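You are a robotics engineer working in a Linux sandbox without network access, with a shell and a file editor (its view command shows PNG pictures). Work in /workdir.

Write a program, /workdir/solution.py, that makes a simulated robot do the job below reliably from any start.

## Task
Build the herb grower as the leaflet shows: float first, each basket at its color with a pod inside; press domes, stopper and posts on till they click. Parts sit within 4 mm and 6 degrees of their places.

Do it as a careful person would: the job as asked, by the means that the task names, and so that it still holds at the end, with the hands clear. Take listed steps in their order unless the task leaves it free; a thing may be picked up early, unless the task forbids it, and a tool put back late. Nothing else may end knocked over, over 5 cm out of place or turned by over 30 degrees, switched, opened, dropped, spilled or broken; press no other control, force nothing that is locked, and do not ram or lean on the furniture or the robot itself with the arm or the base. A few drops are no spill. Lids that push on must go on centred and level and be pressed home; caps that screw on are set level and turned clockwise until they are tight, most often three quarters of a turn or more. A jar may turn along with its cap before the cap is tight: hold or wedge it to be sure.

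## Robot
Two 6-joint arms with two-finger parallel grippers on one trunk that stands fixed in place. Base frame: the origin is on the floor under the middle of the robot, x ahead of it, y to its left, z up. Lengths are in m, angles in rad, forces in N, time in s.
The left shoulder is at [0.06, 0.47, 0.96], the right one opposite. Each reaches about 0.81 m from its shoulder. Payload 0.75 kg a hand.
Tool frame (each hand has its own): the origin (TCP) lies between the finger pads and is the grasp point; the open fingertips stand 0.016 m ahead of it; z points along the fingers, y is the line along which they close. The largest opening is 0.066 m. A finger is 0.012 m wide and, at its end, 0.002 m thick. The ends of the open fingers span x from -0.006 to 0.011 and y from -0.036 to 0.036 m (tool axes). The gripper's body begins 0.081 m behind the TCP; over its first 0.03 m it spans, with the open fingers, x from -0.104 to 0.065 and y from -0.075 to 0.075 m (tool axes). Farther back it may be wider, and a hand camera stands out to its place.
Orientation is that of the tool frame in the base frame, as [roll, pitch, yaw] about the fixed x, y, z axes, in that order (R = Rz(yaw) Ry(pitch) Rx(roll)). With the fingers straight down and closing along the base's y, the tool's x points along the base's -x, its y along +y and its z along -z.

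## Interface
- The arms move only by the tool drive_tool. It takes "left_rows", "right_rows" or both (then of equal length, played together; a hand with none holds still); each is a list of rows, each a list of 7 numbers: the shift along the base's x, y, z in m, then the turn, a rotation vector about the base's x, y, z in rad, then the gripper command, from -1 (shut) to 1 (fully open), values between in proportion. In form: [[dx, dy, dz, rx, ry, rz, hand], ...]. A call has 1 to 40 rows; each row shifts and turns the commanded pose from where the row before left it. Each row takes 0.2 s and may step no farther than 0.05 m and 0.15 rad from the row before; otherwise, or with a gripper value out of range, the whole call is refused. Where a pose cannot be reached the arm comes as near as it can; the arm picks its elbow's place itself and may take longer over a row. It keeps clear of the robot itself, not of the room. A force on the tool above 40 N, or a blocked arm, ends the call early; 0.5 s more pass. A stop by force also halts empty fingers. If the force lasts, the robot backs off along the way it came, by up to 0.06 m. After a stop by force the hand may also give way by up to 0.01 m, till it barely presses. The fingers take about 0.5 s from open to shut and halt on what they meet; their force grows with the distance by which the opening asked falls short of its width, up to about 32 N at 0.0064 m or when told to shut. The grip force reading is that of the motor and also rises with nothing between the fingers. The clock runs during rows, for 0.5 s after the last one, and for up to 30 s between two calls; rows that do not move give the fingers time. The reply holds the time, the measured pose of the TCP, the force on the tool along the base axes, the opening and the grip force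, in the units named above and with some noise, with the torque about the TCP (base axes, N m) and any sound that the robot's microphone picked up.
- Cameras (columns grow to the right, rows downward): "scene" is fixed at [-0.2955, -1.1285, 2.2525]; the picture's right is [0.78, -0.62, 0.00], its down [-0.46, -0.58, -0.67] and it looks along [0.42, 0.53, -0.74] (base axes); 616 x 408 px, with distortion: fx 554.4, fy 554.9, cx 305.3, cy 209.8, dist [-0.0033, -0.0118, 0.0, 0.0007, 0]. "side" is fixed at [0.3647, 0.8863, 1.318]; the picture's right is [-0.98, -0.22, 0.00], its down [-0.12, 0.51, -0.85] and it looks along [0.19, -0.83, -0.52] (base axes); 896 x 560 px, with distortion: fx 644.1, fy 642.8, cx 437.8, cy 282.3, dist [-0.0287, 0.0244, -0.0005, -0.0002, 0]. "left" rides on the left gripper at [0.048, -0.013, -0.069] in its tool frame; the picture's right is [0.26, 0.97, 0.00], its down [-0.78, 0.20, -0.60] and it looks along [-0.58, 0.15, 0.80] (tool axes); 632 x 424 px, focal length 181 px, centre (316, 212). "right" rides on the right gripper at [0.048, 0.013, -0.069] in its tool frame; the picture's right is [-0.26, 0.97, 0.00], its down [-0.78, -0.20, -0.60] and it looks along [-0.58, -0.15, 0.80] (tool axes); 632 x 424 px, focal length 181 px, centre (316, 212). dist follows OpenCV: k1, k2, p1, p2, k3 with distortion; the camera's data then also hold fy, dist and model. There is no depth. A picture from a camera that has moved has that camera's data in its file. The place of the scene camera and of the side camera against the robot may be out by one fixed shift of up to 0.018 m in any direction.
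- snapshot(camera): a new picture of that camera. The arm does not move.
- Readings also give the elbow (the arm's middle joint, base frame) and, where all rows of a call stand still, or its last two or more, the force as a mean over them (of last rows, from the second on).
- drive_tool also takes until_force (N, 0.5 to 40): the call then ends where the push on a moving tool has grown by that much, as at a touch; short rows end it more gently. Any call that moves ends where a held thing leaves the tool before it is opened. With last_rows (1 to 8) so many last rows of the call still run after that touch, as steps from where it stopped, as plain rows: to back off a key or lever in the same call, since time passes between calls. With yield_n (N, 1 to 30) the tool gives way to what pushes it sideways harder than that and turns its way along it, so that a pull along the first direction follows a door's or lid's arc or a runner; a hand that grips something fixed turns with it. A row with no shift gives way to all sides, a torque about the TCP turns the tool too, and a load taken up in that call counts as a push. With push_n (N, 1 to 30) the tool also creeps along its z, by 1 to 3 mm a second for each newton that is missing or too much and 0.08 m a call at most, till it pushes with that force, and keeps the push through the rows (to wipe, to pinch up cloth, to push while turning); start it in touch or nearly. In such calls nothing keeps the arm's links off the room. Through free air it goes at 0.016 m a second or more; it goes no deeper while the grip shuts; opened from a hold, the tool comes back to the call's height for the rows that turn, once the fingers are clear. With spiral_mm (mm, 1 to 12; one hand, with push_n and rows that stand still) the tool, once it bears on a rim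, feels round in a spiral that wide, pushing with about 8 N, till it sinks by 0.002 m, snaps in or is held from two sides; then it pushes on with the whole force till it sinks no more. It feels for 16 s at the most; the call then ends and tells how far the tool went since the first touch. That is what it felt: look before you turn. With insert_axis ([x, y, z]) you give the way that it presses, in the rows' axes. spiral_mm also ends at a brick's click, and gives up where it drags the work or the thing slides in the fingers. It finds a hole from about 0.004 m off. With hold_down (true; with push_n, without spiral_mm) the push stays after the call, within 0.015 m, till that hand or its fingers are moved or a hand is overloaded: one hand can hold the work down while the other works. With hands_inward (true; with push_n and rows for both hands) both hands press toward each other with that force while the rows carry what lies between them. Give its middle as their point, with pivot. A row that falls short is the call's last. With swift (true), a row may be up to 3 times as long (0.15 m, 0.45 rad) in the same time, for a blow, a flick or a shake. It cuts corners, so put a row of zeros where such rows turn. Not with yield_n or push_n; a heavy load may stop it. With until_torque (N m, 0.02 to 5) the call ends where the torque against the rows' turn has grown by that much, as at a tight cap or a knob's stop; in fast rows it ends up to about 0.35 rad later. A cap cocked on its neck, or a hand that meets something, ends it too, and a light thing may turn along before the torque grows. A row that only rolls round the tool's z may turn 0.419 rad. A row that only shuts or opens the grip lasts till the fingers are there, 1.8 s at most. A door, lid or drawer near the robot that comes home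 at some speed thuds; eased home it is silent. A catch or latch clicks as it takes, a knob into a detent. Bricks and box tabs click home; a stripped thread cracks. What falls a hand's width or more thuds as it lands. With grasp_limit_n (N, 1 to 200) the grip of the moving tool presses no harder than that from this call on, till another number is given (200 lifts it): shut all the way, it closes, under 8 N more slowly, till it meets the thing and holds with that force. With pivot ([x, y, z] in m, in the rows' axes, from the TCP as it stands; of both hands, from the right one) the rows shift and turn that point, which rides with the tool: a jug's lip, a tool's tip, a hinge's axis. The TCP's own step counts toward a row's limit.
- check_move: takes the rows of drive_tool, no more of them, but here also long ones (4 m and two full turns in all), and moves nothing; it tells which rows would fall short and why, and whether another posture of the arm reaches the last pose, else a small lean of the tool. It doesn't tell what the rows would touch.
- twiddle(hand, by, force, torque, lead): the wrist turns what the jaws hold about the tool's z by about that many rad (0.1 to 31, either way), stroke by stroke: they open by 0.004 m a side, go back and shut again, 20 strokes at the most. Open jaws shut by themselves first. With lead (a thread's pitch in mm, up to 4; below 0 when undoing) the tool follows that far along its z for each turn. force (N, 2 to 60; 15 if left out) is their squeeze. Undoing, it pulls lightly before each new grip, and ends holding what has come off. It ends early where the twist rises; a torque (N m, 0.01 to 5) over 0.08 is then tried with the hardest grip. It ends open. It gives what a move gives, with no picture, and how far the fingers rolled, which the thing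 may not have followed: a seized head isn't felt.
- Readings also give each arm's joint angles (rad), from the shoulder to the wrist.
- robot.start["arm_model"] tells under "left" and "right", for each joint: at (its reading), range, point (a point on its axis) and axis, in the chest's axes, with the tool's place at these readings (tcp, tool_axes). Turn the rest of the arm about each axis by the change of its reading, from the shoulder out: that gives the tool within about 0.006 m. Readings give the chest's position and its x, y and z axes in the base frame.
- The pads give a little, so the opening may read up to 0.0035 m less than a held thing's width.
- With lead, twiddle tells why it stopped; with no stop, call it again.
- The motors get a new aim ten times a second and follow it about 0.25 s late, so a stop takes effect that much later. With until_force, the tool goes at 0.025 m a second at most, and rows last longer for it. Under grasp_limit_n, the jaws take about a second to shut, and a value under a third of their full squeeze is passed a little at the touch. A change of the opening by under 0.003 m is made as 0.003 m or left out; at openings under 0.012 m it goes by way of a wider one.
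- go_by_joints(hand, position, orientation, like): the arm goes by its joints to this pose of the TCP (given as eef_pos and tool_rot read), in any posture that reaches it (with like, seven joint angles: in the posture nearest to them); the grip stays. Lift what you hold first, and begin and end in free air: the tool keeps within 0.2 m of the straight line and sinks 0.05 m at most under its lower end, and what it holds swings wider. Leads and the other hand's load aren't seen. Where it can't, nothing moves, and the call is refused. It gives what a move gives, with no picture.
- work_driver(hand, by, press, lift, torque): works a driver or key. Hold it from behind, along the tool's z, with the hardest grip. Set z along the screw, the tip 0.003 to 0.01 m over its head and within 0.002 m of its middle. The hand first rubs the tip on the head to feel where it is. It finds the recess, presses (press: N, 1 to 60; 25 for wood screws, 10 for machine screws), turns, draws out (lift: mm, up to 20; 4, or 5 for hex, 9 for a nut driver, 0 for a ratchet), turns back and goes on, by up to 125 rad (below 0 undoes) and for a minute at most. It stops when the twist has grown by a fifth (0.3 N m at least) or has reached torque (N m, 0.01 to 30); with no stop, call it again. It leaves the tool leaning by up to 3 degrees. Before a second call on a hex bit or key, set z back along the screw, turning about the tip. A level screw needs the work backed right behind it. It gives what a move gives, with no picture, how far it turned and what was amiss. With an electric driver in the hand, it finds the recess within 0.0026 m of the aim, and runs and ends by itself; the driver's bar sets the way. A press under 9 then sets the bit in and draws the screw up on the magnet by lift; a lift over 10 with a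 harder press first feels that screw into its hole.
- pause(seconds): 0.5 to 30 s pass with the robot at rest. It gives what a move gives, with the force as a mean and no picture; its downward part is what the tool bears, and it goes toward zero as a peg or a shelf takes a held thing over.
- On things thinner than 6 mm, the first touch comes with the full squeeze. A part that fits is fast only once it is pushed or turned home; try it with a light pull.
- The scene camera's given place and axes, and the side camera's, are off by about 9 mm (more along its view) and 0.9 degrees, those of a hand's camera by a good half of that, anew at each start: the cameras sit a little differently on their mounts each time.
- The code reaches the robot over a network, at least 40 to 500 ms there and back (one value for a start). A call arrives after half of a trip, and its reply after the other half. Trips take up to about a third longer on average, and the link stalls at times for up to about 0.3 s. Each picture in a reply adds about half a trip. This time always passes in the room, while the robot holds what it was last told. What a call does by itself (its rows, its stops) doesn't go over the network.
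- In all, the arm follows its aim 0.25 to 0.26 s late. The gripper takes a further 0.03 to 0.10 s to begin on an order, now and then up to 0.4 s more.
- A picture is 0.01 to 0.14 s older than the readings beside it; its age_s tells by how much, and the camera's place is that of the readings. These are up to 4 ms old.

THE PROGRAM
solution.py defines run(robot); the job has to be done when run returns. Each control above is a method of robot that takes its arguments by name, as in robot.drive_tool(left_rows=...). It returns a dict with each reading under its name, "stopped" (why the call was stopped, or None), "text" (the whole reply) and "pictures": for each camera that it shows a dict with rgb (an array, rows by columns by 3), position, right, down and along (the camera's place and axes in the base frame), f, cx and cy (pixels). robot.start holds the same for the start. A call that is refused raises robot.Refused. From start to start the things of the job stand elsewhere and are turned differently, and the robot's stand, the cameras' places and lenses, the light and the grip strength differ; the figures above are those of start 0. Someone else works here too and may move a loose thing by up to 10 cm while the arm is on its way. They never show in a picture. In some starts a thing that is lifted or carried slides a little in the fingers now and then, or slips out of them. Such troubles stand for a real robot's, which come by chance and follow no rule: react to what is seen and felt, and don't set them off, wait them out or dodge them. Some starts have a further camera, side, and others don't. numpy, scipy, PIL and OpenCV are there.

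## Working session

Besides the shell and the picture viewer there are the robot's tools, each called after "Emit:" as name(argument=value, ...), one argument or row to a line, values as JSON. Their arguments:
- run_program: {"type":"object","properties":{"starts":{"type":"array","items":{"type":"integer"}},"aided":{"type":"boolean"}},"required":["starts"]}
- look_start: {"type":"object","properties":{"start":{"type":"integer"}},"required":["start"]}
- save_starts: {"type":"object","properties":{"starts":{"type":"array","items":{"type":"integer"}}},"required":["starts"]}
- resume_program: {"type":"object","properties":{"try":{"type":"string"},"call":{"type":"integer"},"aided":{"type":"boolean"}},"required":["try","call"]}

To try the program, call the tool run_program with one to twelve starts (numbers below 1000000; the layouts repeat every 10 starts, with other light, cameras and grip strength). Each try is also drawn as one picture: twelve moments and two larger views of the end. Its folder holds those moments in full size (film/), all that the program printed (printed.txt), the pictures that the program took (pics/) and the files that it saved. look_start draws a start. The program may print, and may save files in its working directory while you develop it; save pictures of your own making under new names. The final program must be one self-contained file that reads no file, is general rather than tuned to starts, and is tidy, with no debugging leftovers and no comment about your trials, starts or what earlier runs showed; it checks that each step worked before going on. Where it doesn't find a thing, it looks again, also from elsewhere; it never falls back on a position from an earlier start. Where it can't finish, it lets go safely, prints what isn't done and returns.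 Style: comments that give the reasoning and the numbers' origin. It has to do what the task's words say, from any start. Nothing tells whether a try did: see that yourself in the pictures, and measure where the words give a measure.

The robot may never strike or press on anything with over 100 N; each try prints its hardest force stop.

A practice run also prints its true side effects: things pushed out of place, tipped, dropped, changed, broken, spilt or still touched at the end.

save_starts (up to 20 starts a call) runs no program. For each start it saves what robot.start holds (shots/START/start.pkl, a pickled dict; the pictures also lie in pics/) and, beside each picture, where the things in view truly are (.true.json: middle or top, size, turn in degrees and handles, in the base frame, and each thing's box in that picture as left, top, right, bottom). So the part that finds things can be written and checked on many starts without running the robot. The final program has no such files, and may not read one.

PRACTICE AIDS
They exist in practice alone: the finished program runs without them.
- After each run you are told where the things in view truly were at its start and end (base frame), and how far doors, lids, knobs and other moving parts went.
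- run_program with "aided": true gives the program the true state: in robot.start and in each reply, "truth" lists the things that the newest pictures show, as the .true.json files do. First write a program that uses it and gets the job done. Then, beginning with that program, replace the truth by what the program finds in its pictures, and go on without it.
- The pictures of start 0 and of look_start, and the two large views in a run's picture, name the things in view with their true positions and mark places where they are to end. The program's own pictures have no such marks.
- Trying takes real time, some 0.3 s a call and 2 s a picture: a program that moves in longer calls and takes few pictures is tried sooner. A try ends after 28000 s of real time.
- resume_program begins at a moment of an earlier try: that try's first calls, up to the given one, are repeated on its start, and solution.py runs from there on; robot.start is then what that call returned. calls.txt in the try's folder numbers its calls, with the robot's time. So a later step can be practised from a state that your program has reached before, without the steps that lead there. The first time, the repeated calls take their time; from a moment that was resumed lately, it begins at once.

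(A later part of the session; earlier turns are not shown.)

```bash
cd /workdir && cat src/a_head.py src/c_parts.py src/g_plan.py
```

```text
"""Builds the herb grower: float, deck, baskets, pods, domes, stopper, posts and lamp bar.

Lengths are in metres and angles in radians; a pose is a 4 x 4 matrix in the base frame.
"""
import copy
import functools
import itertools
import re

import cv2
import numpy as np
from scipy.ndimage import map_coordinates
from scipy.sparse import coo_matrix
from scipy.sparse.csgraph import connected_components
from scipy.spatial import ConvexHull
from scipy.spatial.transform import Rotation

MM = 1e-3
DEG = np.pi / 180
UP = np.array([0.0, 0.0, 1.0])


class Trouble(Exception):
    """A step that did not work; the caller looks again and tries once more."""


# ---------------------------------------------------------------- geometry

def turn(axis, angle):
    """Rotation matrices about axis 0, 1 or 2, for an angle or an array of angles."""
    angle = np.asarray(angle, float)
    i, j = (axis + 1) % 3, (axis + 2) % 3
    R = np.zeros(angle.shape + (3, 3))
    R[..., axis, axis] = 1
    R[..., i, i] = R[..., j, j] = np.cos(angle)
    R[..., j, i] = np.sin(angle)
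    R[..., i, j] = -R[..., j, i]
    return R


def pose(position=(0, 0, 0), R=np.eye(3)):
    position, R = np.asarray(position, float), np.asarray(R, float)
    T = np.zeros(np.broadcast_shapes(position.shape[:-1], R.shape[:-2]) + (4, 4))
    T[..., :3, :3], T[..., :3, 3], T[..., 3, 3] = R, position, 1
    return T


def inverse(T):
    R = np.swapaxes(T[..., :3, :3], -1, -2)
    return pose(-(R @ T[..., :3, 3:])[..., 0], R)


def carry(T, points):
    """Points of a frame (n x 3) in the axes that its pose, or each of its poses, is given in."""
    return np.asarray(points, float) @ np.swapaxes(T[..., :3, :3], -1, -2) + T[..., None, :3, 3]


def place(T, point):
    return T[..., :3, :3] @ np.asarray(point, float) + T[..., :3, 3]


def shifted(T, shift):
    return pose(T[..., :3, 3] + shift, T[..., :3, :3])


def spin(vector):
    return Rotation.from_rotvec(vector).as_matrix()


def spin_of(R):
    return Rotation.from_matrix(R).as_rotvec()


def nudged(T, step):
    """The pose shifted by step[:3] and turned about its own origin by step[3:]."""
    return pose(T[..., :3, 3] + step[..., :3], spin(step[..., 3:]) @ T[..., :3, :3])


def gap(A, B):
    """The step that takes pose A to pose B."""
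    R = B[..., :3, :3] @ np.swapaxes(A[..., :3, :3], -1, -2)
    return np.concatenate([B[..., :3, 3] - A[..., :3, 3], spin_of(R)], -1)


def norm(v):
    return np.linalg.norm(v, axis=-1)


def unit(v):
    return v / np.maximum(norm(v), 1e-12)[..., None]


def heading_of(T):
    return np.arctan2(T[1, 0], T[0, 0])


def lean_of(T):
    """Angle between a frame's z and the vertical."""
    return np.arccos(np.clip(T[2, 2], -1, 1))


def tool_axes(heading, tilt):
    """Fingers down, closing level, with the camera looking toward the heading. A positive tilt
    swings the fingers forward, which lowers the camera and lengthens the reach."""
    return turn(2, heading) @ turn(1, np.pi - np.asarray(tilt))




# The kit and its two trays, as measured in close pictures. Weights are in N. Most feet have a
# 2 mm chamfer, so the lowest edge that shows lies that much above the support.
EAR_X, EAR_TOP, RIM, FLOOR, PLATE = 141, 50, 66, 6, 8
FLANGE, COLLAR, POST_PIN, POST_SHOULDER, PLUG = 43, 46, 18, 158, 8.5
STEM_HOLE, FILL_HOLE = (103, 22), (103, -22)
BASKET_HOLES = [(x, 8) for x in (-100, -48, 4, 56)]
LABELS = [(x, -34) for x, _ in BASKET_HOLES]
RACK_HOLES = [(x, -92) for x in (-114, -38, 38, 114)]
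SOCKETS = [(-50, -105), (50, -105)]
TROUGH = Shape(Slab(2, RIM, rounded(260, 110, 11), rounded(249, 99, 6)),
               Turned(ring(35.5, 30, FLOOR, 40), *STEM_HOLE),
               *[Turned(ring(26.4, 10, 2, EAR_TOP), x) for x in (-EAR_X, EAR_X)],
               hidden=[Slab(0, FLOOR, rounded(256, 106, 9))],
               grasps=[pinch([x, y, RIM - 10], heading + flip, tilt, 10, 5.5, 24)
                       for x, y, heading in [(x, y, 0) for x in range(-100, 101, 25) for y in (-52.2, 52.2)]
                       + [(x, y, 90) for x in (-127.2, 127.2) for y in (-27, 27)]
                       for flip in (0, 180) for tilt in range(-40, 41, 10)])
# The deck is wider than the hand, so a finger goes into each of two neighbouring holes.
DECK = Shape(Slab(2, PLATE, rounded(260, 110, 11), circle(10.5, *STEM_HOLE), circle(23, *FILL_HOLE),
                  *[circle(34, *hole) for hole in BASKET_HOLES]),
             marks=[lines_at(rounded(45.5, 25.5, 0.1, *label), PLATE) for label in LABELS], weight=1.2, rests=[(0, 20)],
             grasps=[pinch([x + 26, y, 4], heading, tilt, 11, 18.5, 19, ((x + 26) / 80) ** 2)
                     for x, y in BASKET_HOLES[:3] for heading in (-90, 90) for tilt in range(-40, 41, 10)])
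LAMP = Shape(Slab(2, 14, rounded(310, 40, 11), circle(9.6, -EAR_X), circle(9.6, EAR_X)), weight=1.2, rests=[(0, 20)],
             grasps=[pinch([x, 0, 7], heading, tilt, 10, 40, 16, (x / 22) ** 2)
                     for x in range(-40, 41, 10) for heading in (0, 180) for tilt in range(-40, 41, 10)])
BASKET = Shape(Turned([(0, 0), (11.1, 0.7), (15.6, FLANGE), (21.4, FLANGE), (21.4, COLLAR), (17.4, COLLAR), (17.4, 58),
                       (14.2, 58), (13.3, FLANGE), (9, 3), (0, 3)]), rests=[(0, 8), (76, 2), (180, 2)],
               grasps=round_grasps(COLLAR + 2.5, 34.8, (FLANGE + 1.5, 42.8), (12, 26)), squeeze=12)
POD = Shape(Turned([(0, 0), (6.5, 0), (8.4, 2), (12.4, 46.5), (0, 47)]), marks=[lines_at(circle(6), 47.5)],
            rests=[(0, 6), (85, 4), (180, 4)], grasps=round_grasps(35, 24.5, (38, 24.5), (14, 20)), squeeze=6)
DOME = Shape(Turned([(0, 0), (20.1, 0)] + [(20.2 * np.cos(a), 13 + 20.2 * np.sin(a)) for a in np.arange(0, 90, 10) * DEG]
                    + [(0, 33.2)]), marks=[lines_at(circle(35.2), 0)], clear=True, rests=[(0, 6), (180, 4)],
             grasps=round_grasps(3, 41), pushes=pushes_on(32), squeeze=12)
FLOAT = Shape(Turned([(0, 0), (11.5, 0), (13.5, 2), (13.5, 20.5), (3.7, 22.5), (3.7, 84), (0, 84)]), rests=[(0, 6), (90, 2)],
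              grasps=round_grasps(66, 7.4, (45, 7.4), (11, 27)), squeeze=15)
STOPPER = Shape(Turned([(0, 0), (9.8, 0), (11.7, 2), (11.7, PLUG), (14.7, PLUG), (14.7, 21), (0, 22)]),
                rests=[(0, 4), (90, 2), (180, 4)], grasps=round_grasps(PLUG + 2, 29.4, (14, 29.4)), pushes=pushes_on(21.5))
# Tilted far back, the camera would look down the post and not see how it sits in the fingers.
POST = Shape(Turned([(0, 0), (4.3, 0), (4.3, POST_PIN), (7.4, POST_PIN), (7.4, POST_SHOULDER), (4.2, POST_SHOULDER),
                     (4.2, 172.5), (2.5, 174.5), (0, 174.5)]), weight=0.5, rests=[(0, 6), (90, 2)],
             grasps=round_grasps(110, 14.8, (100, 14.8), back=10), pushes=pushes_on(POST_SHOULDER + 2.5, 8.4))
LEAFLET = Shape(Slab(-2, 0, rounded(306, 422, 0.1, 153)))       # it stands at 61 degrees
SMALL_TRAY = Shape(Slab(0, 8, rounded(330, 250, 14)),
                   Slab(50, 54, rounded(310, 52, 0.1, 0, -92), *[circle(34, *hole) for hole in RACK_HOLES]),
                   *[Turned(ring(32, 21, 8, 22), x, -22) for x, _ in RACK_HOLES],
                   hidden=[Slab(8, 50, rounded(6, 52, 0.1, x, -92)) for x in (-152, 152)])
LARGE_TRAY = Shape(Slab(0, 8, rounded(330, 250, 14)), *[Turned(ring(23, 11, 8, 25.5), *socket) for socket in SOCKETS],
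                   hidden=[Slab(8, 20, rounded(8, 180, 0.1, x, 20)) for x in (-107, 107)])


# ---------------------------------------------------------------- planning

LIFT = 0.055                # a straight lift that frees any part from its rack, cup or socket
CARRY = 0.8                 # the cost of one more pick and place; a tilt of 40 degrees costs 1
SEAT_COUNTS = 2.5           # a tilt weighs more at the seat, where a millimetre matters


def strain(arm, T):
    """How awkward tool poses are for the arm, the lift from them included; infinite out of reach.
    With the elbow bent by less than 1 rad, the hand's height begins to scatter from call to call."""
    near = norm(T[..., :3, 3] - HAND * T[..., :3, 2] - arm.shoulder) < norm(UPPER_ARM) + FOREARM
    slack, elbow, q = np.zeros(near.shape), np.zeros(near.shape), arm.ik(T[near])
    slack[near], elbow[near] = np.minimum(arm.slack(q), arm.slack(arm.ik(shifted(T[near], LIFT * UP)))), q[:, 2]
    tilt = np.arccos(np.clip(-T[..., 2, 2], -1, 1))
    return np.where(slack > 0, (tilt / (40 * DEG)) ** 2 + 4 * np.maximum(0.15 - slack, 0) + 0.7 * np.maximum(1 - elbow, 0), np.inf)


def tool_poses(shape, poses, grasps):
    """The tool's pose for each pose of a thing, each grasp, and each turn that leaves the thing the same."""
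    turns = pose(R=turn(2, HEADINGS if shape.round else [0.0]))
    return np.asarray(poses)[:, None, None] @ (turns @ np.array([grasp.pose for grasp in grasps])[:, None])


class Move:
    """A pick or a placing: the arm, its grasp, the tool's pose, and the cost of the whole route."""

    def __init__(self, arm, grasp, tool, cost, last):
        self.arm, self.grasp, self.tool, self.cost, self.last = arm, grasp, tool, cost, last


class Planner:
    """Neither arm reaches everything, and a grasp that suits a lying part does not suit its seat. So a
    part may be set down on the way and taken anew, also by the other arm."""

    def __init__(self, room, arms):
        self.room, self.arms, self.chance = room, arms, np.random.default_rng(0)

    @property
    def trays(self):
        return [thing for thing in self.room.things if thing.shape in (SMALL_TRAY, LARGE_TRAY)]

    def on_table(self, points, margin):
        """The table is sure to be under the trays and between them."""
        sides = ConvexHull(np.vstack([carry(tray.pose, tray.shape.skin)[:, :2] for tray in self.trays])).equations
        return (points[..., :2] @ sides[:, :2].T + sides[:, 2]).max(-1) < -margin

    def rests(self, thing):
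        """Free, level places for a thing, standing and, unless it stands already, lying."""
        shape, room = thing.shape, self.room
        spots = grid((0.25, -0.6), (0.75, 0.6), room.table, 0.016).reshape(-1, 3)
        spots = spots[self.on_table(spots, 0.005)]
        ways = [] if shape is POST else [(0, 0, 1)]             # a post would topple off its pin
        if lean_of(thing.pose) > 30 * DEG or shape is POST:
            ways += [(lean, yaw, 9) for lean, _ in shape.rests[1:2] if lean < 2 for yaw in HEADINGS[::3]]
        if not shape.round:
            ways = [(0, yaw, 9) for yaw in HEADINGS[::2]]
        poses = []
        for lean, yaw, every in ways:
            skin = carry(shape.resting(0 * UP, lean, yaw), shape.skin[::len(shape.skin) // 40 + 1])
            foot = spots[::every, None] + (skin + 8 * MM * unit(skin * [1, 1, 0])) * [1, 1, 0]
            on_tray = np.any([tray.distance(foot + 4 * MM * UP) < 0 for tray in self.trays], axis=0)
            level = spots[::every] + 8 * MM * UP * on_tray[:, :1]
            raised = level[:, None] + np.maximum(skin, [-1, -1, 12 * MM])
            free = (on_tray.all(1) | ~on_tray.any(1)) & (room.distance(raised, [thing]).min(1) > 10 * MM)
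            poses += [shape.resting(spot, lean, yaw) for spot in level[free]]
        return poses

    def crowding(self, arm, T, opening, thing):
        """How near the open hand comes to other things at tool poses and on its way down to them.
        The fingertips are meant to end close above the support, so they need room only higher up."""
        heights, wanted = np.array([2, 6, 20, LIFT / MM]) * MM, np.array([1, 8, 12, 12]) * MM
        clearance = self.room.clearance(arm, arm.ik(shifted(T[:, None], heights[:, None] * UP)), opening, [thing])
        return np.where(clearance.min(1) > -2.5 * MM, 1.5 * np.maximum(1 - clearance / wanted, 0).max(1), np.inf)

    def next_move(self, thing, goal):
        """The first move of the cheapest route to the goal, or with no goal to any rest: the pick, or
        if the thing is in a hand, the placing."""
        holder = next((arm for arm in self.arms if arm.held is thing), None)
        grasps = thing.shape.grasps + ([Grasp(inverse(holder.hold), 0, holder.took.grasp.opening)] if holder else [])
        poses = [thing.pose, thing.pose if goal is None else goal] + self.rests(thing)
        tools = tool_poses(thing.shape, poses, grasps)
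        # Costs by place, arm, grasp and turn.
        costs = np.stack([strain(arm, tools) for arm in self.arms], 1) + np.array([grasp.cost for grasp in grasps])[:, None]
        costs[1] *= np.inf if goal is None else SEAT_COUNTS
        costs[0] += 0.4 * np.array([not thing.seen_by(arm) for arm in self.arms])[:, None, None]
        costs[np.isnan(costs)] = np.inf
        checked = np.zeros(costs.shape[:3], bool)
        if holder:
            own = self.arms.index(holder), -1
            placing = costs[(slice(None), *own)].copy()
            costs[0], costs[:, :, -1], checked[0] = np.inf, np.inf, True
            costs[(slice(None), *own)], costs[(0, *own)] = placing, 0
            costs[(1, *own)] += np.inf if thing.askew else 0
        # Telling what the hand would touch is slow, so it is done only along the best route so far.
        while True:
            route, total = cheapest(costs.min(-1) + 0.15 * ~checked, goal is None)
            if not route:
                raise Trouble(f"no arm can take the {thing.name} to its place")
            todo = [step for step in route if not checked[step]]
            if not todo:
                n, a, k = step = route[1 if holder else 0]
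                return Move(self.arms[a], grasps[k], tools[n, k, costs[step].argmin()], total, route[1][0] == 1)
            for n, a, k in todo:
                some = np.isfinite(costs[n, a, k])
                costs[n, a, k, some] += self.crowding(self.arms[a], tools[n, k, some], grasps[k].opening, thing)
                checked[n, a, k] = True

    def improvise(self, thing, arm):
        """A pick for a round thing that no usual grasp gets at, by a random search that narrows down on
        the best. The fingers may stand askew to its axis, since they square it as they close."""
        outward = np.arctan2(*(thing.middle - arm.shoulder)[1::-1]) / DEG
        # A height on the axis, where that lies in the tool frame, heading, tilt, roll, and the opening.
        low = np.array([5, -1, -6, 9, outward - 60, 0, -100, 20])
        high = np.array([thing.shape.height / MM - 4, 6, 6, 16, outward + 60, 65, 100, 66])
        x = self.chance.uniform(low, high, (20000, 8))
        for narrowing in 0.08 * 0.85 ** np.arange(14):
            x[:, 7] = np.round(x[:, 7] / 3) * 3
            R = tool_axes(x[:, 4] * DEG, x[:, 5] * DEG) @ turn(2, x[:, 6] * DEG)
            T = pose(carry(thing.pose, x[:, :1] * MM * UP) - (R @ x[:, 1:4, None])[..., 0] * MM, R)
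            skew, awkward = np.abs(R[:, :, 1] @ thing.pose[:3, 2]), strain(arm, T)
            room = np.full(len(x), -np.inf)
            for opening in np.unique(x[:, 7]):
                some = np.isfinite(awkward) & (skew < 0.45) & (x[:, 7] == opening)
                if some.any():
                    room[some] = np.min([self.room.clearance(arm, arm.ik(shifted(T[some], height * UP)), opening * MM)
                                         for height in (0.5 * MM, 20 * MM)], axis=0) / MM
            best = np.argsort(awkward + 3 * skew + 0.3 * x[:, 3] - np.minimum(room, 5))[:60]
            T, room, opening = T[best[0]], room[best[0]], x[best[0], 7] * MM
            x = np.vstack([x[best], np.repeat(x[best], 25, 0) + self.chance.normal(size=(1500, 8)) * (high - low) * narrowing])
            x = np.clip(x, low, high)
        say('improvise', thing.name, x[0].round(0), round(room, 1))  #dev
        return Move(arm, Grasp(inverse(thing.pose) @ T, None, opening), T, 10, False) if room > -2 else None

    def pick(self, thing, goal):
        try:
            return self.next_move(thing, goal)
        except Trouble:
            if not thing.shape.round:
                raise
        for arm in sorted(self.arms, key=lambda arm: norm(arm.shoulder - thing.middle)):
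            move = self.improvise(thing, arm)
            if move:
                return move
        raise Trouble(f"no hand can get at the {thing.name}")

    def pushing(self, thing):
        """The handiest way to press on a thing."""
        pushes = thing.shape.pushes
        tools = tool_poses(thing.shape, [thing.pose], pushes)[0]
        costs = np.array([strain(arm, tools) + 1.5 * norm(arm.tcp - thing.middle) for arm in self.arms])
        for arm, own in zip(self.arms, costs):
            some = np.isfinite(own)
            if some.any():
                own[some] += (self.crowding(arm, tools[some], pushes[0].opening, thing)
                              + 0.03 * np.abs(arm.ik(tools[some]) - arm.q).max(-1))
        a, k, n = np.unravel_index(costs.argmin(), costs.shape)
        if np.isinf(costs[a, k, n]):
            raise Trouble(f"no hand can press on the {thing.name}")
        return Move(self.arms[a], pushes[k], tools[k, n], costs[a, k, n], True)

    def better_place(self, trough, loads):
        """Where to drag the trough so that the long parts, which stay in one hand, reach it with little
        tilt (the small ones lie between these). Loads are such parts, each with its seat's pose in the
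        trough's frame. None if the trough stands well."""
        steps = np.array([(x, y, 0, 0, 0, yaw) for yaw in np.arange(-60, 61, 15) * DEG
                          for x, y, _ in grid((-0.16, -0.16), (0.161, 0.161), 0, 0.02).reshape(-1, 3)])
        effort = 15 * norm(steps[:, :3]) + 1.5 * np.abs(steps[:, 5])
        steps, effort = steps[np.argsort(effort)], np.sort(effort)
        # It needs room all along its way; overhanging the trays' line by 5 cm it still stands safely.
        foot = trough.shape.skin[trough.shape.skin[:, 2] < 5 * MM][::2]
        keep = self.on_table(carry(nudged(trough.pose, steps), foot[::4]), -0.05).all(1)
        for share in (1, 0.75, 0.5, 0.25):
            way = carry(nudged(trough.pose, share * steps[keep]), foot)
            keep[keep] = self.room.distance(way, self.room.work, table=False).min(1) > 0.012 * share
        keep[0] = True
        places, worst = nudged(trough.pose, steps[keep]), 0
        for thing, seat in loads:
            grasps = [grasp for grasp in thing.shape.grasps if grasp.pose[2, 2] < -0.45]
            tools = tool_poses(thing.shape, [thing.pose, *places @ seat], grasps)
            costs = [strain(arm, tools).min(-1) + [grasp.cost for grasp in grasps] for arm in self.arms]
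            worst = np.maximum(worst, np.min([(cost[0] + SEAT_COUNTS * cost[1:]).min(-1) for cost in costs], axis=0))
        best = np.argmin(worst + effort[keep])
        say('pull? worst', worst[0], worst[best], steps[keep][best] * [1000, 1000, 0, 0, 0, 1 / DEG])  #dev
        return places[best] if worst[0] > 3 and best > 0 else None

    def wall_pinch(self, trough, goal):
        """Where to take the trough to drag it to a goal. Pulled at r and moving by v it turns by
        (r x v) / k^2, where k is about 85 mm, the mean reach of its foot; that should be the turn wanted."""
        tools = tool_poses(TROUGH, [trough.pose, goal], TROUGH.grasps)[:, :, 0]
        step, k = gap(trough.pose, goal), 0.085
        astray = np.cross(tools[0, :, :3, 3] - trough.middle, step[:3])[:, 2] - k ** 2 * step[5]
        costs = np.array([strain(arm, tools).sum(0) for arm in self.arms]) + 30 * np.abs(astray) / np.hypot(norm(step[:3]), k * step[5])
        for arm, own in zip(self.arms, costs):
            own[np.abs(np.diff(arm.ik(tools), axis=0)).max((0, 2)) > 2] = np.inf        # the wrist would have to unwind
            some = np.isfinite(own)
            if some.any():
                own[some] += self.crowding(arm, tools[0, some], TROUGH.grasps[0].opening, trough)
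        a, g = np.unravel_index(costs.argmin(), costs.shape)
        if np.isinf(costs[a, g]):
            raise Trouble("no hand reaches the trough")
        say('pinch', self.arms[a].name, costs[a, g], astray[g] / k ** 2 / DEG, TROUGH.grasps[g].pose[:3, 3] * 1000)  #dev
        return Move(self.arms[a], TROUGH.grasps[g], tools[0, g], costs[a, g], False)


def cheapest(costs, anywhere):
    """The cheapest route from place 0 to place 1 (or anywhere else) with up to five picks, as the
    (place, arm, grasp) of each pick and placing, and its cost."""
    flat = costs.reshape(len(costs), -1)
    left = np.where((np.arange(len(flat)) == 1) | anywhere, 0, np.inf)
    for _ in range(5):
        left[0] = np.inf
        after = flat + left[:, None]
        before = flat + after.min(0) + CARRY
        left = np.minimum(left, before.min(1))
    route, n = [], 0
    while np.isfinite(left[0]) and left[n] > 0:
        hold = before[n].argmin()
        route += [(m, *np.unravel_index(hold, costs.shape[1:])) for m in (n, after[:, hold].argmin())]
        n = route[-1][0]
    return route, left[0]
```

```bash
cd /workdir && cat src/h_eyes.py src/f_room.py src/dev_log.py; cat exp/rub.py
```

```text
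# ---------------------------------------------------------------- looking

# Tool poses that show the whole work place, 6 cm above the tallest part, and that turn the hand
# enough to calibrate the arm: x, y (m), heading and tilt (degrees).
SURVEY = {"left": [(.50, .45, 0, 10), (.53, .47, -60, 5), (.57, .48, -110, 15), (.48, .37, -160, -15), (.56, .37, 65, 15),
                   (.51, .40, -20, 30), (.52, .29, -80, 25), (.45, .18, -35, 25), (.44, .13, 35, 10), (.50, .25, -130, 10)],
          "right": [(.49, -.31, 0, 10), (.55, -.33, 75, 15), (.52, -.25, 130, 5), (.45, -.30, 170, -20), (.55, -.35, 20, 35),
                    (.51, -.28, -50, 10), (.49, -.19, 40, 25), (.42, -.12, -15, 15), (.47, -.13, 105, 15), (.42, -.08, 55, 40)]}
SURVEY_HEIGHT = {"left": 1.0, "right": 0.98}
WORK_PLACE = (0.3, -0.6), (0.88, 0.76)
FOUND = 0.28                # a thing that is there scores about 0.5, a bare place at most 0.15
PADS = (TIP - 5 * UP) * MM  # where the fingertips bear on a thing, in the tool frame


def usual(thing):
    """The least share of its edges that a thing usually shows in a close picture. A dome's are faint,
    and a post mirrors its surroundings."""
    return 0.5 if thing.shape in (DOME, POST) else 0.62


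def levelled(thing):
    """The thing's pose without a lean that is too slight to be real."""
    if lean_of(thing.pose) > min(6 * DEG, 6 * MM / (thing.shape.height if thing.shape.round else thing.shape.radius)):
        return thing.pose
    R = turn(2, heading_of(thing.pose))
    return pose(thing.middle - R @ thing.shape.middle, R)


class Eyes:
    """Keeps the room's picture of the things true."""

    def __init__(self, room, arms):
        self.room, self.arms, self.surveys = room, arms, 0

    def park(self, arm):
        home = pose([0.28, 0.56 * arm.side, 1.08], tool_axes(0.3 * arm.side, 0))
        if norm(arm.tcp - home[:3, 3]) > 0.05:
            self.room.travel(arm, home)

    def use(self, arm):
        """Only one arm is over the table at a time."""
        for other in self.arms:
            if other is not arm:
                self.park(other)

    def survey(self):
        """Pictures of the whole work place; each survey looks from other sides than the one before."""
        views, swivel = [], (0, 25, -25)[self.surveys % 3]
        self.surveys += 1
        for arm in self.arms:
            self.use(arm)
            for x, y, heading, tilt in SURVEY[arm.name]:
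                T = pose([x, y, SURVEY_HEIGHT[arm.name]], tool_axes((heading + swivel) * DEG, tilt * DEG))
                if arm.slack(arm.ik(T)) > 0 and self.room.clearance(arm, arm.ik(T), arm.opening, loaded=True) > 0.02:
                    self.room.travel(arm, T)
                    views.append(arm.look())
        return views

    def locate(self, alike, poses, views):
        """Gives things of one kind the best of these poses, once fitted. Returns those that got none."""
        missing = list(alike)
        others = [thing for thing in self.room.things if thing not in alike]
        for score, edges, paint, trial in second_thoughts(alike[0], ranked(alike[0], poses, views, others), views, others):
            taken = any(norm(trial.middle - thing.middle) < 0.02 for thing in alike if thing not in missing)
            clear = trial.shape.round or alike[0].pose is None or edges > usual(trial) - 0.04
            if missing and score > FOUND and clear and not taken:
                thing = missing.pop(0)
                say('locate', thing.name, edges, paint, 'lean', lean_of(trial.pose) / DEG, trial.middle * 1000, '' if thing.pose is None else (trial.middle - thing.middle) * 1000)  #dev
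                self.put(thing, levelled(trial))
            elif missing and not taken: say('  weak', trial.name, edges, paint, trial.middle * 1000)  #dev
        return missing

    def put(self, thing, T):
        """The trough, and once it is on the deck, stand for all that is mounted."""
        if thing in self.room.work and thing is self.anchor:
            self.room.move_work(thing.pose, T)
        thing.pose = T
        if thing not in self.room.things:
            self.room.things.append(thing)

    @property
    def anchor(self):
        return next((thing for thing in self.room.work if thing.shape is DECK), self.room.work[0])

    def candidates(self, thing, views, low, high, places):
        """Poses that a thing's paint suggests: on the table or a tray, or on the deck once that is on."""
        room = self.room
        if thing.shape is POST:
            return tipped(thing.at(pose(thing.pose[:3, 3]))) if lean_of(thing.pose) < 30 * DEG else []
        poses = guesses(thing, views, room.table, low, high, places)
        if not thing.shape.round and thing.pose is not None:
            # Left at its seat, a long part may ride 16 mm high on the posts' pins or the float's stem.
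            level = thing.middle[2] - thing.shape.middle[2] - thing.shape.rests[0][1]
            for raised in (0, 8 * MM, 16 * MM) if level > room.table + 0.02 else ():
                poses += guesses(thing, views, level + raised, low, high, 1)
            # A close look may not show which end is which, but no push turns a thing right round.
            return [T @ pose(R=turn(2, np.pi * (T[:3, 0] @ thing.pose[:3, 0] < 0))) for T in poses]
        if thing.shape.clear and room.work:
            thing = Thing(thing.name, thing.shape, thing.paints + ["grey"])
            poses += guesses(thing, views, room.table, low, high, places)
        if room.work and self.anchor.shape is DECK and thing.shape.round:
            def over_deck(T):
                return (np.abs(place(inverse(self.anchor.pose) @ T, thing.shape.middle)[:2]) < DECK.box[1, :2]).all()

            poses = [T for T in poses if not over_deck(T)]
            if (np.abs(self.anchor.middle[:2] - np.add(low, high) / 2) < np.subtract(high, low) / 2 + 0.13).all():
                poses += filter(over_deck, guesses(thing, views, room.table + (RIM + 3) * MM, low, high, places))
        return poses

    def looks(self, arm, thing, distance, count):
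        self.use(arm)
        views = []
        for _ in range(count):
            views.append(self.room.look_at(arm, thing, distance + 0.5 * thing.shape.radius, views))
        return views

    def inspect(self, thing, arm):
        """Finds out from two sides how a thing lies. If it has gone, it is looked for in the 10 cm
        around, then everywhere."""
        thing.views, work = [], self.room.work
        if thing.shape is TROUGH:
            self.put(thing, shifted(thing.pose, (self.room.table - thing.pose[2, 3]) * UP))
        for reach, distance, count in ((0.02, 0.17, 2), (0.13, 0.27, 3), (None, 0, 0)):
            views = self.looks(arm, thing, distance, count) if reach else self.survey()
            if count == 2 and thing is not self.anchor and self.anchor.distance(thing.middle[None], 1)[0] < 0.04:
                self.follow_work(views)
            spot = thing.middle[:2]
            area = (spot - reach - thing.shape.radius, spot + reach + thing.shape.radius) if reach else WORK_PLACE
            missing = self.locate([thing], [thing.pose] + self.candidates(thing, views, *area, 2), views)
            for view in views: note('inspect', view, [thing], self.room)  #dev
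            if missing:
                continue
            if count != 2:
                views = self.looks(arm, thing, 0.17, 2)
                self.confirm(thing, views, 3, 3, 3 * (lean_of(thing.pose) > 0))
            thing.views = views
            for other in self.room.things:
                if other is not thing and other.shape.round and other not in work + [arm.held]:
                    if norm(other.middle - thing.middle) < 0.12:
                        self.confirm(other, views, 2.5, 2)
            return
        raise Trouble(f"the {thing.name} is nowhere to be seen")

    def measure(self, thing, arm):
        """Makes the pose of a part in its seat exact. If it is not there, it is left without views,
        to be searched for."""
        views = self.looks(arm, thing, 0.17, 2)
        self.follow_work(views)
        if thing.shape is POST and not thing.clicked:
            self.locate([thing], self.candidates(thing, views, *WORK_PLACE, 1), views)
        there = self.confirm(thing, views, 0.8 if thing.shape is POST else 1.5, 2.5, 1.5) or 0
        thing.views = views if there > usual(thing) or thing.clicked else []
        for view in views: note('measure', view, [thing], self.room)  #dev

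    def confirm(self, thing, views, shift, height, lean=None):
        """How well a thing shows where it was, as the share of its edges: 0 if it is not there, None if
        the pictures show too little of that place. If it is there, its pose is made exact. Shift, height
        (mm) and lean (degrees) say how far off it may be; unless told otherwise, a level thing stays level."""
        trial, views = thing.at(thing.pose), showing(thing, views)
        others = [other for other in self.room.things if other is not thing]
        if sum(len(view.edges(thing, others)[0]) for view in views) < (20 if thing.shape.round else 35):
            say('confirm', thing.name, 'hidden')  #dev
            return None
        lean = 2 * (lean_of(thing.pose) > 1 * DEG or thing.shape is POST) if lean is None else lean
        edges = fit(trial, views, spread(trial, shift, height, lean, 2 if thing.shape.round else 1), others)
        paint = likeness(trial, views, others) if thing.shape.round and not thing.shape.clear else 1
        say('confirm', thing.name, edges, paint, (trial.middle - thing.middle) * 1000, gap(thing.pose, trial.pose)[3:] / DEG)  #dev
        if edges < usual(thing) - 0.12 or paint < 0.15:
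            return 0
        self.put(thing, trial.pose)
        return edges

    def follow_work(self, views):
        """Keeps track of the trough and all that is on it. Past a long part so little of it shows
        that the fit could slide along the line of sight, so its height is then taken as known."""
        hidden = views[0].arm.held and not views[0].arm.held.shape.round
        if self.confirm(self.anchor, views, *((1.2, 0.3) if hidden else (2.5, 1.5))) == 0:
            self.anchor.views = []
            note('work gone', views[-1], [self.anchor], self.room)  #dev
            raise Trouble("the trough is not where it was")

    def in_hand(self, arm, view):
        """Measures how the held thing sits, and returns the share of its edges that fit. The pads fix
        it across; along them it may have slid or swung. One picture tells little of its distance or of
        a short thing's swing, so the way it was taken counts till it has clearly changed."""
        thing, R, pads = arm.held, view.tool[:3, :3], place(view.tool, PADS)
        others, results = [other for other in self.room.things if other is not thing], []
        down = -UP - R[:, 1] * (R[:, 1] @ -UP)
        step = min(10 * MM / thing.shape.radius, 11 * DEG)
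        swings = [k * step for k in sorted(range(-6, 7), key=abs) if abs(k) * step < 40 * DEG]
        slips = [(slide, turn(1, swing)) for slide in (0, 5 * MM, 10 * MM) for swing in swings]
        if thing.shape is DECK:                 # the pads have only its 8 mm edge, so it also tips endwise
            slips = [(0, turn(1, swing) @ turn(0, tip)) for swing in swings[:7] for tip in swings[:5]]
        if thing.shape is POST:                 # its top, close to the camera, stands in front of the fingers
            view = view.without_fingers()
            slips = [(slide * MM, turn(1, swing * DEG)) for slide in (0, -4, 4, 8, 12, 16, 20) for swing in sorted(range(-15, 16, 3), key=abs)]
        loose = 1 if arm.took.grasp.width else 2.5
        swing = 2 * loose * min(1, thing.shape.radius / 0.05) ** 3
        for slide, slip in slips:
            trial = thing.at(shifted(view.tool @ pose(PADS, slip) @ pose(-PADS) @ arm.first_hold, slide * down))
            S = np.zeros((6, 7))
            S[:3, :3] = loose * R * [1 * MM, 0.5 * MM, 1 * MM]
            S[3:, 3:6] = R * np.array([loose, 3.5 if results else swing, loose]) * DEG
            S[:3, 3:6], S[:3, 6] = np.cross(S[3:, 3:6].T, trial.pose[:3, 3] - pads).T, down * (2.5 if results else 1) * MM
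            edges, paint = fit(trial, [view], S, others, shake=0.15 * MM), likeness(trial, [view], others)
            if thing.shape is POST:
                score = edges + ends_shown(trial, view, others) - 0.04 * bool(results) - 0.004 * abs(slide / MM)
            else:
                # By chance a wrong pose finds up to 0.15 more of its edges than a fair one; a real slip shows far more.
                score = edges + 0.2 * paint * (not thing.shape.clear) - (0.18 if thing.shape.round else 0.06) * bool(results)
            results.append((score, edges, paint, trial))
            if len(results) == 1 and edges > 0.82 and thing.shape is not POST:
                break
        _, edges, paint, trial = best = max(results, key=lambda result: result[0])
        hold = inverse(view.tool) @ trial.pose
        say('in hand', thing.name, [r[3] for r in results].index(trial), edges, paint, 'first', results[0][1], results[0][2], (place(hold @ inverse(arm.first_hold), PADS) - PADS) * 1000, gap(arm.first_hold, hold)[3:] / DEG, 'w', arm.opening * 1000)  #dev
        if edges > (0.4 if best is results[0] else 0.6):
            arm.hold, thing.pose = hold, arm.tool @ hold
            if best is not results[0]:
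                arm.first_hold = hold
        return edges

    def label_colours(self, deck, views, colours):
        """The colours in the order of the deck's labels."""
        patch = np.array([(x, y, PLATE) for x in range(-20, 21, 4) for y in (-10, -8, 8, 10)])
        points = np.array([carry(deck.pose, (patch + [*label, 0]) * MM) for label in LABELS])
        share = {colour: votes(showing(deck, views)[:6], [colour], points).mean(1) for colour in colours}
        say('labels', {c: np.round(s * 100) for c, s in share.items()})  #dev
        return max(itertools.permutations(colours), key=lambda order: sum(share[c][k] for k, c in enumerate(order)))


# ---------------------------------------------------------------- moving among things

TABLE = 0.74                # the worktop's nominal height; it is measured again after the survey
HEADINGS = np.arange(-180, 180, 15) * DEG


def hand_spheres(opening, side):
    """The hand as spheres in the tool frame (rows of x, y, z and radius), from its outline in pictures."""
    rows = []
    for z in (15, 12, 8, 3, -3, -10, -19, -30, -44, -61):
        radius = np.interp(z, (-72, -40, 16), (12, 9.5, 1))
        back, front = np.interp(z, (-40, 16), (-23, -1.5)), np.interp(z, (-40, 16), (28, 6.5))
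        rows += [(x, y * (opening / MM / 2 + radius), z, radius)
                 for x in np.linspace(back + radius, front - radius, 3) for y in (1, -1)]
    rows += [(x, y * (opening / MM / 2 + 24), z, 13) for x in (-4, 12) for y in (1, -1) for z in (-49, -66)]
    rows += [(x, y, -85, 14) for x in (-10, 13) for y in range(-63, 64, 21)]            # the fingers' rail
    rows += [(52, -13 * side, -80, 18), (35, -13 * side, -100, 20)]                     # camera
    rows += [(x, y, -115, 24) for x in (-102, -80, -50) for y in (-8, 8)]               # bracket
    rows += [(-15, 0, z, 32) for z in (-120, -150, -180, -205)]                         # motor and wrist
    return np.array(rows) * MM


class Room:
    """What stands on the table, and the ways round it."""

    def __init__(self):
        self.table = TABLE
        self.things = []
        self.work = []          # the trough and what is mounted on it

    def move_work(self, before, after):
        for thing in self.work:
            thing.pose = after @ inverse(before) @ thing.pose

    def distance(self, points, without=(), table=True):
        """Distances from points to the nearest thing, good up to 5 cm."""
        flat = points.reshape(-1, 3)
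        distance = flat[:, 2] - self.table if table else np.ones(len(flat))
        for thing in self.things:
            if thing not in without:
                near = norm(flat - thing.middle) < thing.shape.radius + 0.05
                if near.any():
                    distance[near] = np.minimum(distance[near], thing.distance(flat[near], 0.05))
        return distance.reshape(points.shape[:-1])

    def clearance(self, arm, q, opening, without=(), loaded=False, table=True):
        """The least distance of the arm, and if loaded of what it holds, from all else."""
        T, joints, _ = arm.links(q)
        spheres = hand_spheres(opening, arm.side)
        if loaded and arm.held:
            spheres = np.vstack([spheres, np.c_[carry(arm.hold, arm.held.shape.skin), 0 * arm.held.shape.skin[:, 0]]])
        share = np.linspace(0, 1, 6)[:, None]
        forearm = joints[..., 2:3, :] * share + joints[..., 3:4, :] * (1 - share)
        points = np.concatenate([carry(T, spheres[:, :3]), forearm], -2)
        return (self.distance(points, [*without, arm.held], table) - np.r_[spheres[:, 3], [0.035] * 6]).min(-1)

    def way(self, arm, goal, opening):
        """Paths from where the arm is to joint angles: the shortest that keeps 15 mm from everything.
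        Where it must, the hand rises, and draws in toward the shoulder to be able to."""
        def raised(q, height, inward):
            T = arm.fk(q)
            home = unit((arm.shoulder - T[:3, 3]) * [1, 1, 0])
            options = arm.ik(shifted(T, max(0, height - T[2, 3]) * UP + home * (inward + np.arange(0, 0.2, 0.01))[:, None]))
            return options[np.argmax(arm.slack(options) > 0)]

        ends = self.clearance(arm, np.array([arm.q, goal]), opening, loaded=True)
        best, best_score = None, -np.inf
        for inward, height in itertools.product((0, 0.06, 0.14), self.table + np.arange(0, 0.38, 0.04)):
            up, down = raised(arm.q, height, inward), raised(goal, height, inward)
            paths = [arm.line(arm.fk(up)), arm.swing(down, up), arm.line(arm.fk(goal), arm.fk(down))]
            q = np.vstack(paths)
            if arm.slack(q).min() < min(0, arm.slack(arm.q)) - 0.03 or np.abs(np.diff(q, axis=0)).max() > 0.2:
                continue
            # Near its ends a way need not be freer than they are.
            tcp = arm.fk(q)[:, :3, 3]
            wanted = np.minimum(15 * MM, (ends - 1.5 * MM + 0.2 * norm(tcp[:, None] - tcp[[0, -1]])).min(1))
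            spare = min(0, (self.clearance(arm, q, opening, loaded=True) - wanted).min())
            score = 100 * spare - norm(np.diff(tcp, axis=0)).sum()
            if score > best_score:
                best, best_score, best_spare = [path for path in paths if len(path) > 1] or paths[-1:], score, spare
            if spare == 0:
                break
        if best is None or best_spare < -6 * MM:
            raise Trouble(f"there is no free way for the {arm.name} arm")
        return best

    def travel(self, arm, target):
        # Empty fingers take the opening last asked for as they set out.
        paths = self.way(arm, arm.ik(target), arm.opening if arm.held else (arm.grip + 1) / 2 * FULL_OPENING)
        stop = arm.follow(*paths, pace=0.03 if arm.held else 0.045)
        if stop:
            raise Trouble(f"the {arm.name} arm was stopped on its way ({stop})")

    def lookouts(self, arm, point, distance):
        """Tool poses that show a point in the clear top of the picture from about a distance."""
        heading, tilt, far = (a.ravel() for a in np.meshgrid(HEADINGS, np.arange(-15, 50, 15) * DEG, distance * np.array([1, 1.3])))
        R = tool_axes(heading, tilt)
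        sight = R @ arm.stated_mount[:3, :3] @ unit(np.array([0, -0.62, 1]))
        T = pose(point - far[:, None] * sight - R @ arm.stated_mount[:3, 3], R)
        keep = arm.slack(arm.ik(T)) > 0.03
        keep[keep] = self.clearance(arm, arm.ik(T[keep]), arm.opening, loaded=True) > 0.025
        return T[keep], sight[keep], far[keep]

    def in_sight(self, arm, T, thing):
        """The points of a thing's edges that a picture from a tool pose would show."""
        others = [other.at(T @ arm.hold) if other is arm.held else other for other in self.things]
        return arm.imagine(T).edges(thing, others)[0]

    def look_at(self, arm, thing, distance, earlier=()):
        """A picture that shows much of a thing, from a side that the earlier pictures did not show."""
        T, sight, far = self.lookouts(arm, thing.middle, distance)
        if not len(T):
            raise Trouble(f"the {arm.name} hand cannot look at the {thing.name}")
        score = -0.12 * np.abs(arm.ik(T) - arm.q).max(-1) - 3 * far - 0.3 * norm(sight[:, :2])
        if earlier:
            score += np.min([norm(sight - unit(thing.middle - view.eye)) + 0.15 * norm(T[:, :3, 0] - view.tool[:3, 0])
                             for view in earlier], axis=0)
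        best = np.argsort(-score)[:30 if thing.shape.round else 90]
        shown = np.array([len(self.in_sight(arm, T[k], thing)) for k in best])
        self.travel(arm, T[best[np.argmax(score[best] + (1 if thing.shape.round else 3) * shown / (shown.max() + 1))]])
        return arm.look()


import pickle as _pickle, time as _time
np.set_printoptions(precision=1,suppress=True,linewidth=220)
_D={}
def say(*a):
    if 'out' not in _D: _D['out']=open('out.txt','w')
    print(f"{_D.get('t',0):.0f}",*[round(float(x),2) if isinstance(x,(float,np.floating)) else x for x in a],file=_D['out'],flush=True)
def note(tag,view,things,room):
    if 'notes' not in _D: _D['notes']=open('notes.pkl','wb')
    say(f'  [{_D["pics"]}]',tag)
    _pickle.dump(dict(tag=tag,pic=_D['pics'],t=_D['t'],errors=view.arm.errors,paints=view.arm.paints,read=view.read,things=[(t.name,t.pose) for t in things],room=[(t.name,t.pose) for t in room.things],table=room.table),_D['notes']); _D['notes'].flush()
class Log:
    def __init__(s,robot):
        s.r=robot; s.start=robot.start; s.Refused=robot.Refused; s.f=open('log.pkl','wb'); s.n=0; s.put('start',{},robot.start); _D['pics']=-1
    def put(s,name,kw,r):
        r=dict(r); r['pictures']={c:{k:v for k,v in p.items() if k!='rgb'} for c,p in r.get('pictures',{}).items()}; r['wall']=_time.time(); r['cpu']=_time.process_time()
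        _pickle.dump((name,kw,r),s.f); s.f.flush(); _D['t']=r.get('time_s',_D.get('t',0))
        if name=='snapshot': _D['pics']+=1
        extra=[l for l in r.get('text','').split('\n') if name not in('start','snapshot') and l and not l.startswith(('time_s','left_','right_','chest','left joints allow','right joints allow','stops so far'))]
        if extra: say('   !',s.n,' | '.join(extra)[:300])
    def __getattr__(s,name):
        def f(**kw):
            r=getattr(s.r,name)(**kw); s.n+=1; s.put(name,kw,r); return r
        return f

ONLY=[0,1,6,7]
_ins=Hands.insert
def _trial(self, move, seat):
    arm, tool, views = move.arm, move.tool, []
    if not arm.held.shape.round and not getattr(arm.held,'tried',0):
        arm.held.tried=1; shape=arm.held.shape
        rng=np.random.default_rng(int(abs(arm.tcp[0])*1e7)); k0=rng.integers(4)
        for k in range(8):
            self.room.travel(arm, self.vantage(arm, tool, seat, views[-1:]))
            views.append(self.line_up(arm, seat))
            tool = aim(arm, seat.release, tool)
            a=rng.uniform(0,6.283); r=2.3 if shape is DECK else 3.2
            target = nudged(tool, np.array([r*MM*np.cos(a), r*MM*np.sin(a),0,0,0,rng.normal()*.3*DEG]))
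            above = shifted(target, (seat.depth + 6 * MM) * UP)
            self.room.travel(arm, above); arm.settle(above, within=0.7 * MM)
            goal=target@arm.hold; ends = np.array([[-1, 0, 0], [1, 0, 0]]) * shape.box[1, 0]
            short=lambda: (carry(arm.tool @ arm.hold, ends) - carry(goal, ends))[:, 2].max()
            first = seat.depth - 6 * MM
            heights = np.linspace(first, -3 * MM, int((first + 3 * MM) / (10 * MM)) + 2)
            self.sink(arm, target, [*heights, -6 * MM], short)
            m=(k+k0)%4
            say('T0', shape is DECK, m, short()*1000)
            if short()<20*MM:
                if m==3:
                    rep=arm.listen(arm.robot.drive_tool(**{arm.name+'_rows':[[0,0,0,0,0,0,arm.grip]]*2}, push_n=4, spiral_mm=5, insert_axis=[0,0,-1]))
                    arm.take_reading(rep); arm.lose_command()
                    say('T1', short()*1000)
                else:
                    for _ in range(2):
                        self.rub(arm, target, *(((3*MM,2.0,2.5),(4*MM,0.9,1.2),(4*MM,2.5,1.5)) if shape is DECK else ((5*MM,1.2,1.5),(6*MM,0.5,0.7),(5*MM,1.5,0.7)))[m])
                        self.sink(arm, target, [-4*MM], short)
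                        say('T1', short()*1000)
            self.rise(arm, max(5 * MM, above[2, 3] + 5 * MM - arm.tcp[2]))
            if m==3:
                arm.follow(arm.line(shifted(arm.tool,5*MM*UP)),pace=.004); arm.follow(arm.line(shifted(arm.tool,5*MM*UP)),pace=.004)
    return _ins(self, move, seat)
Hands.insert=_trial
```

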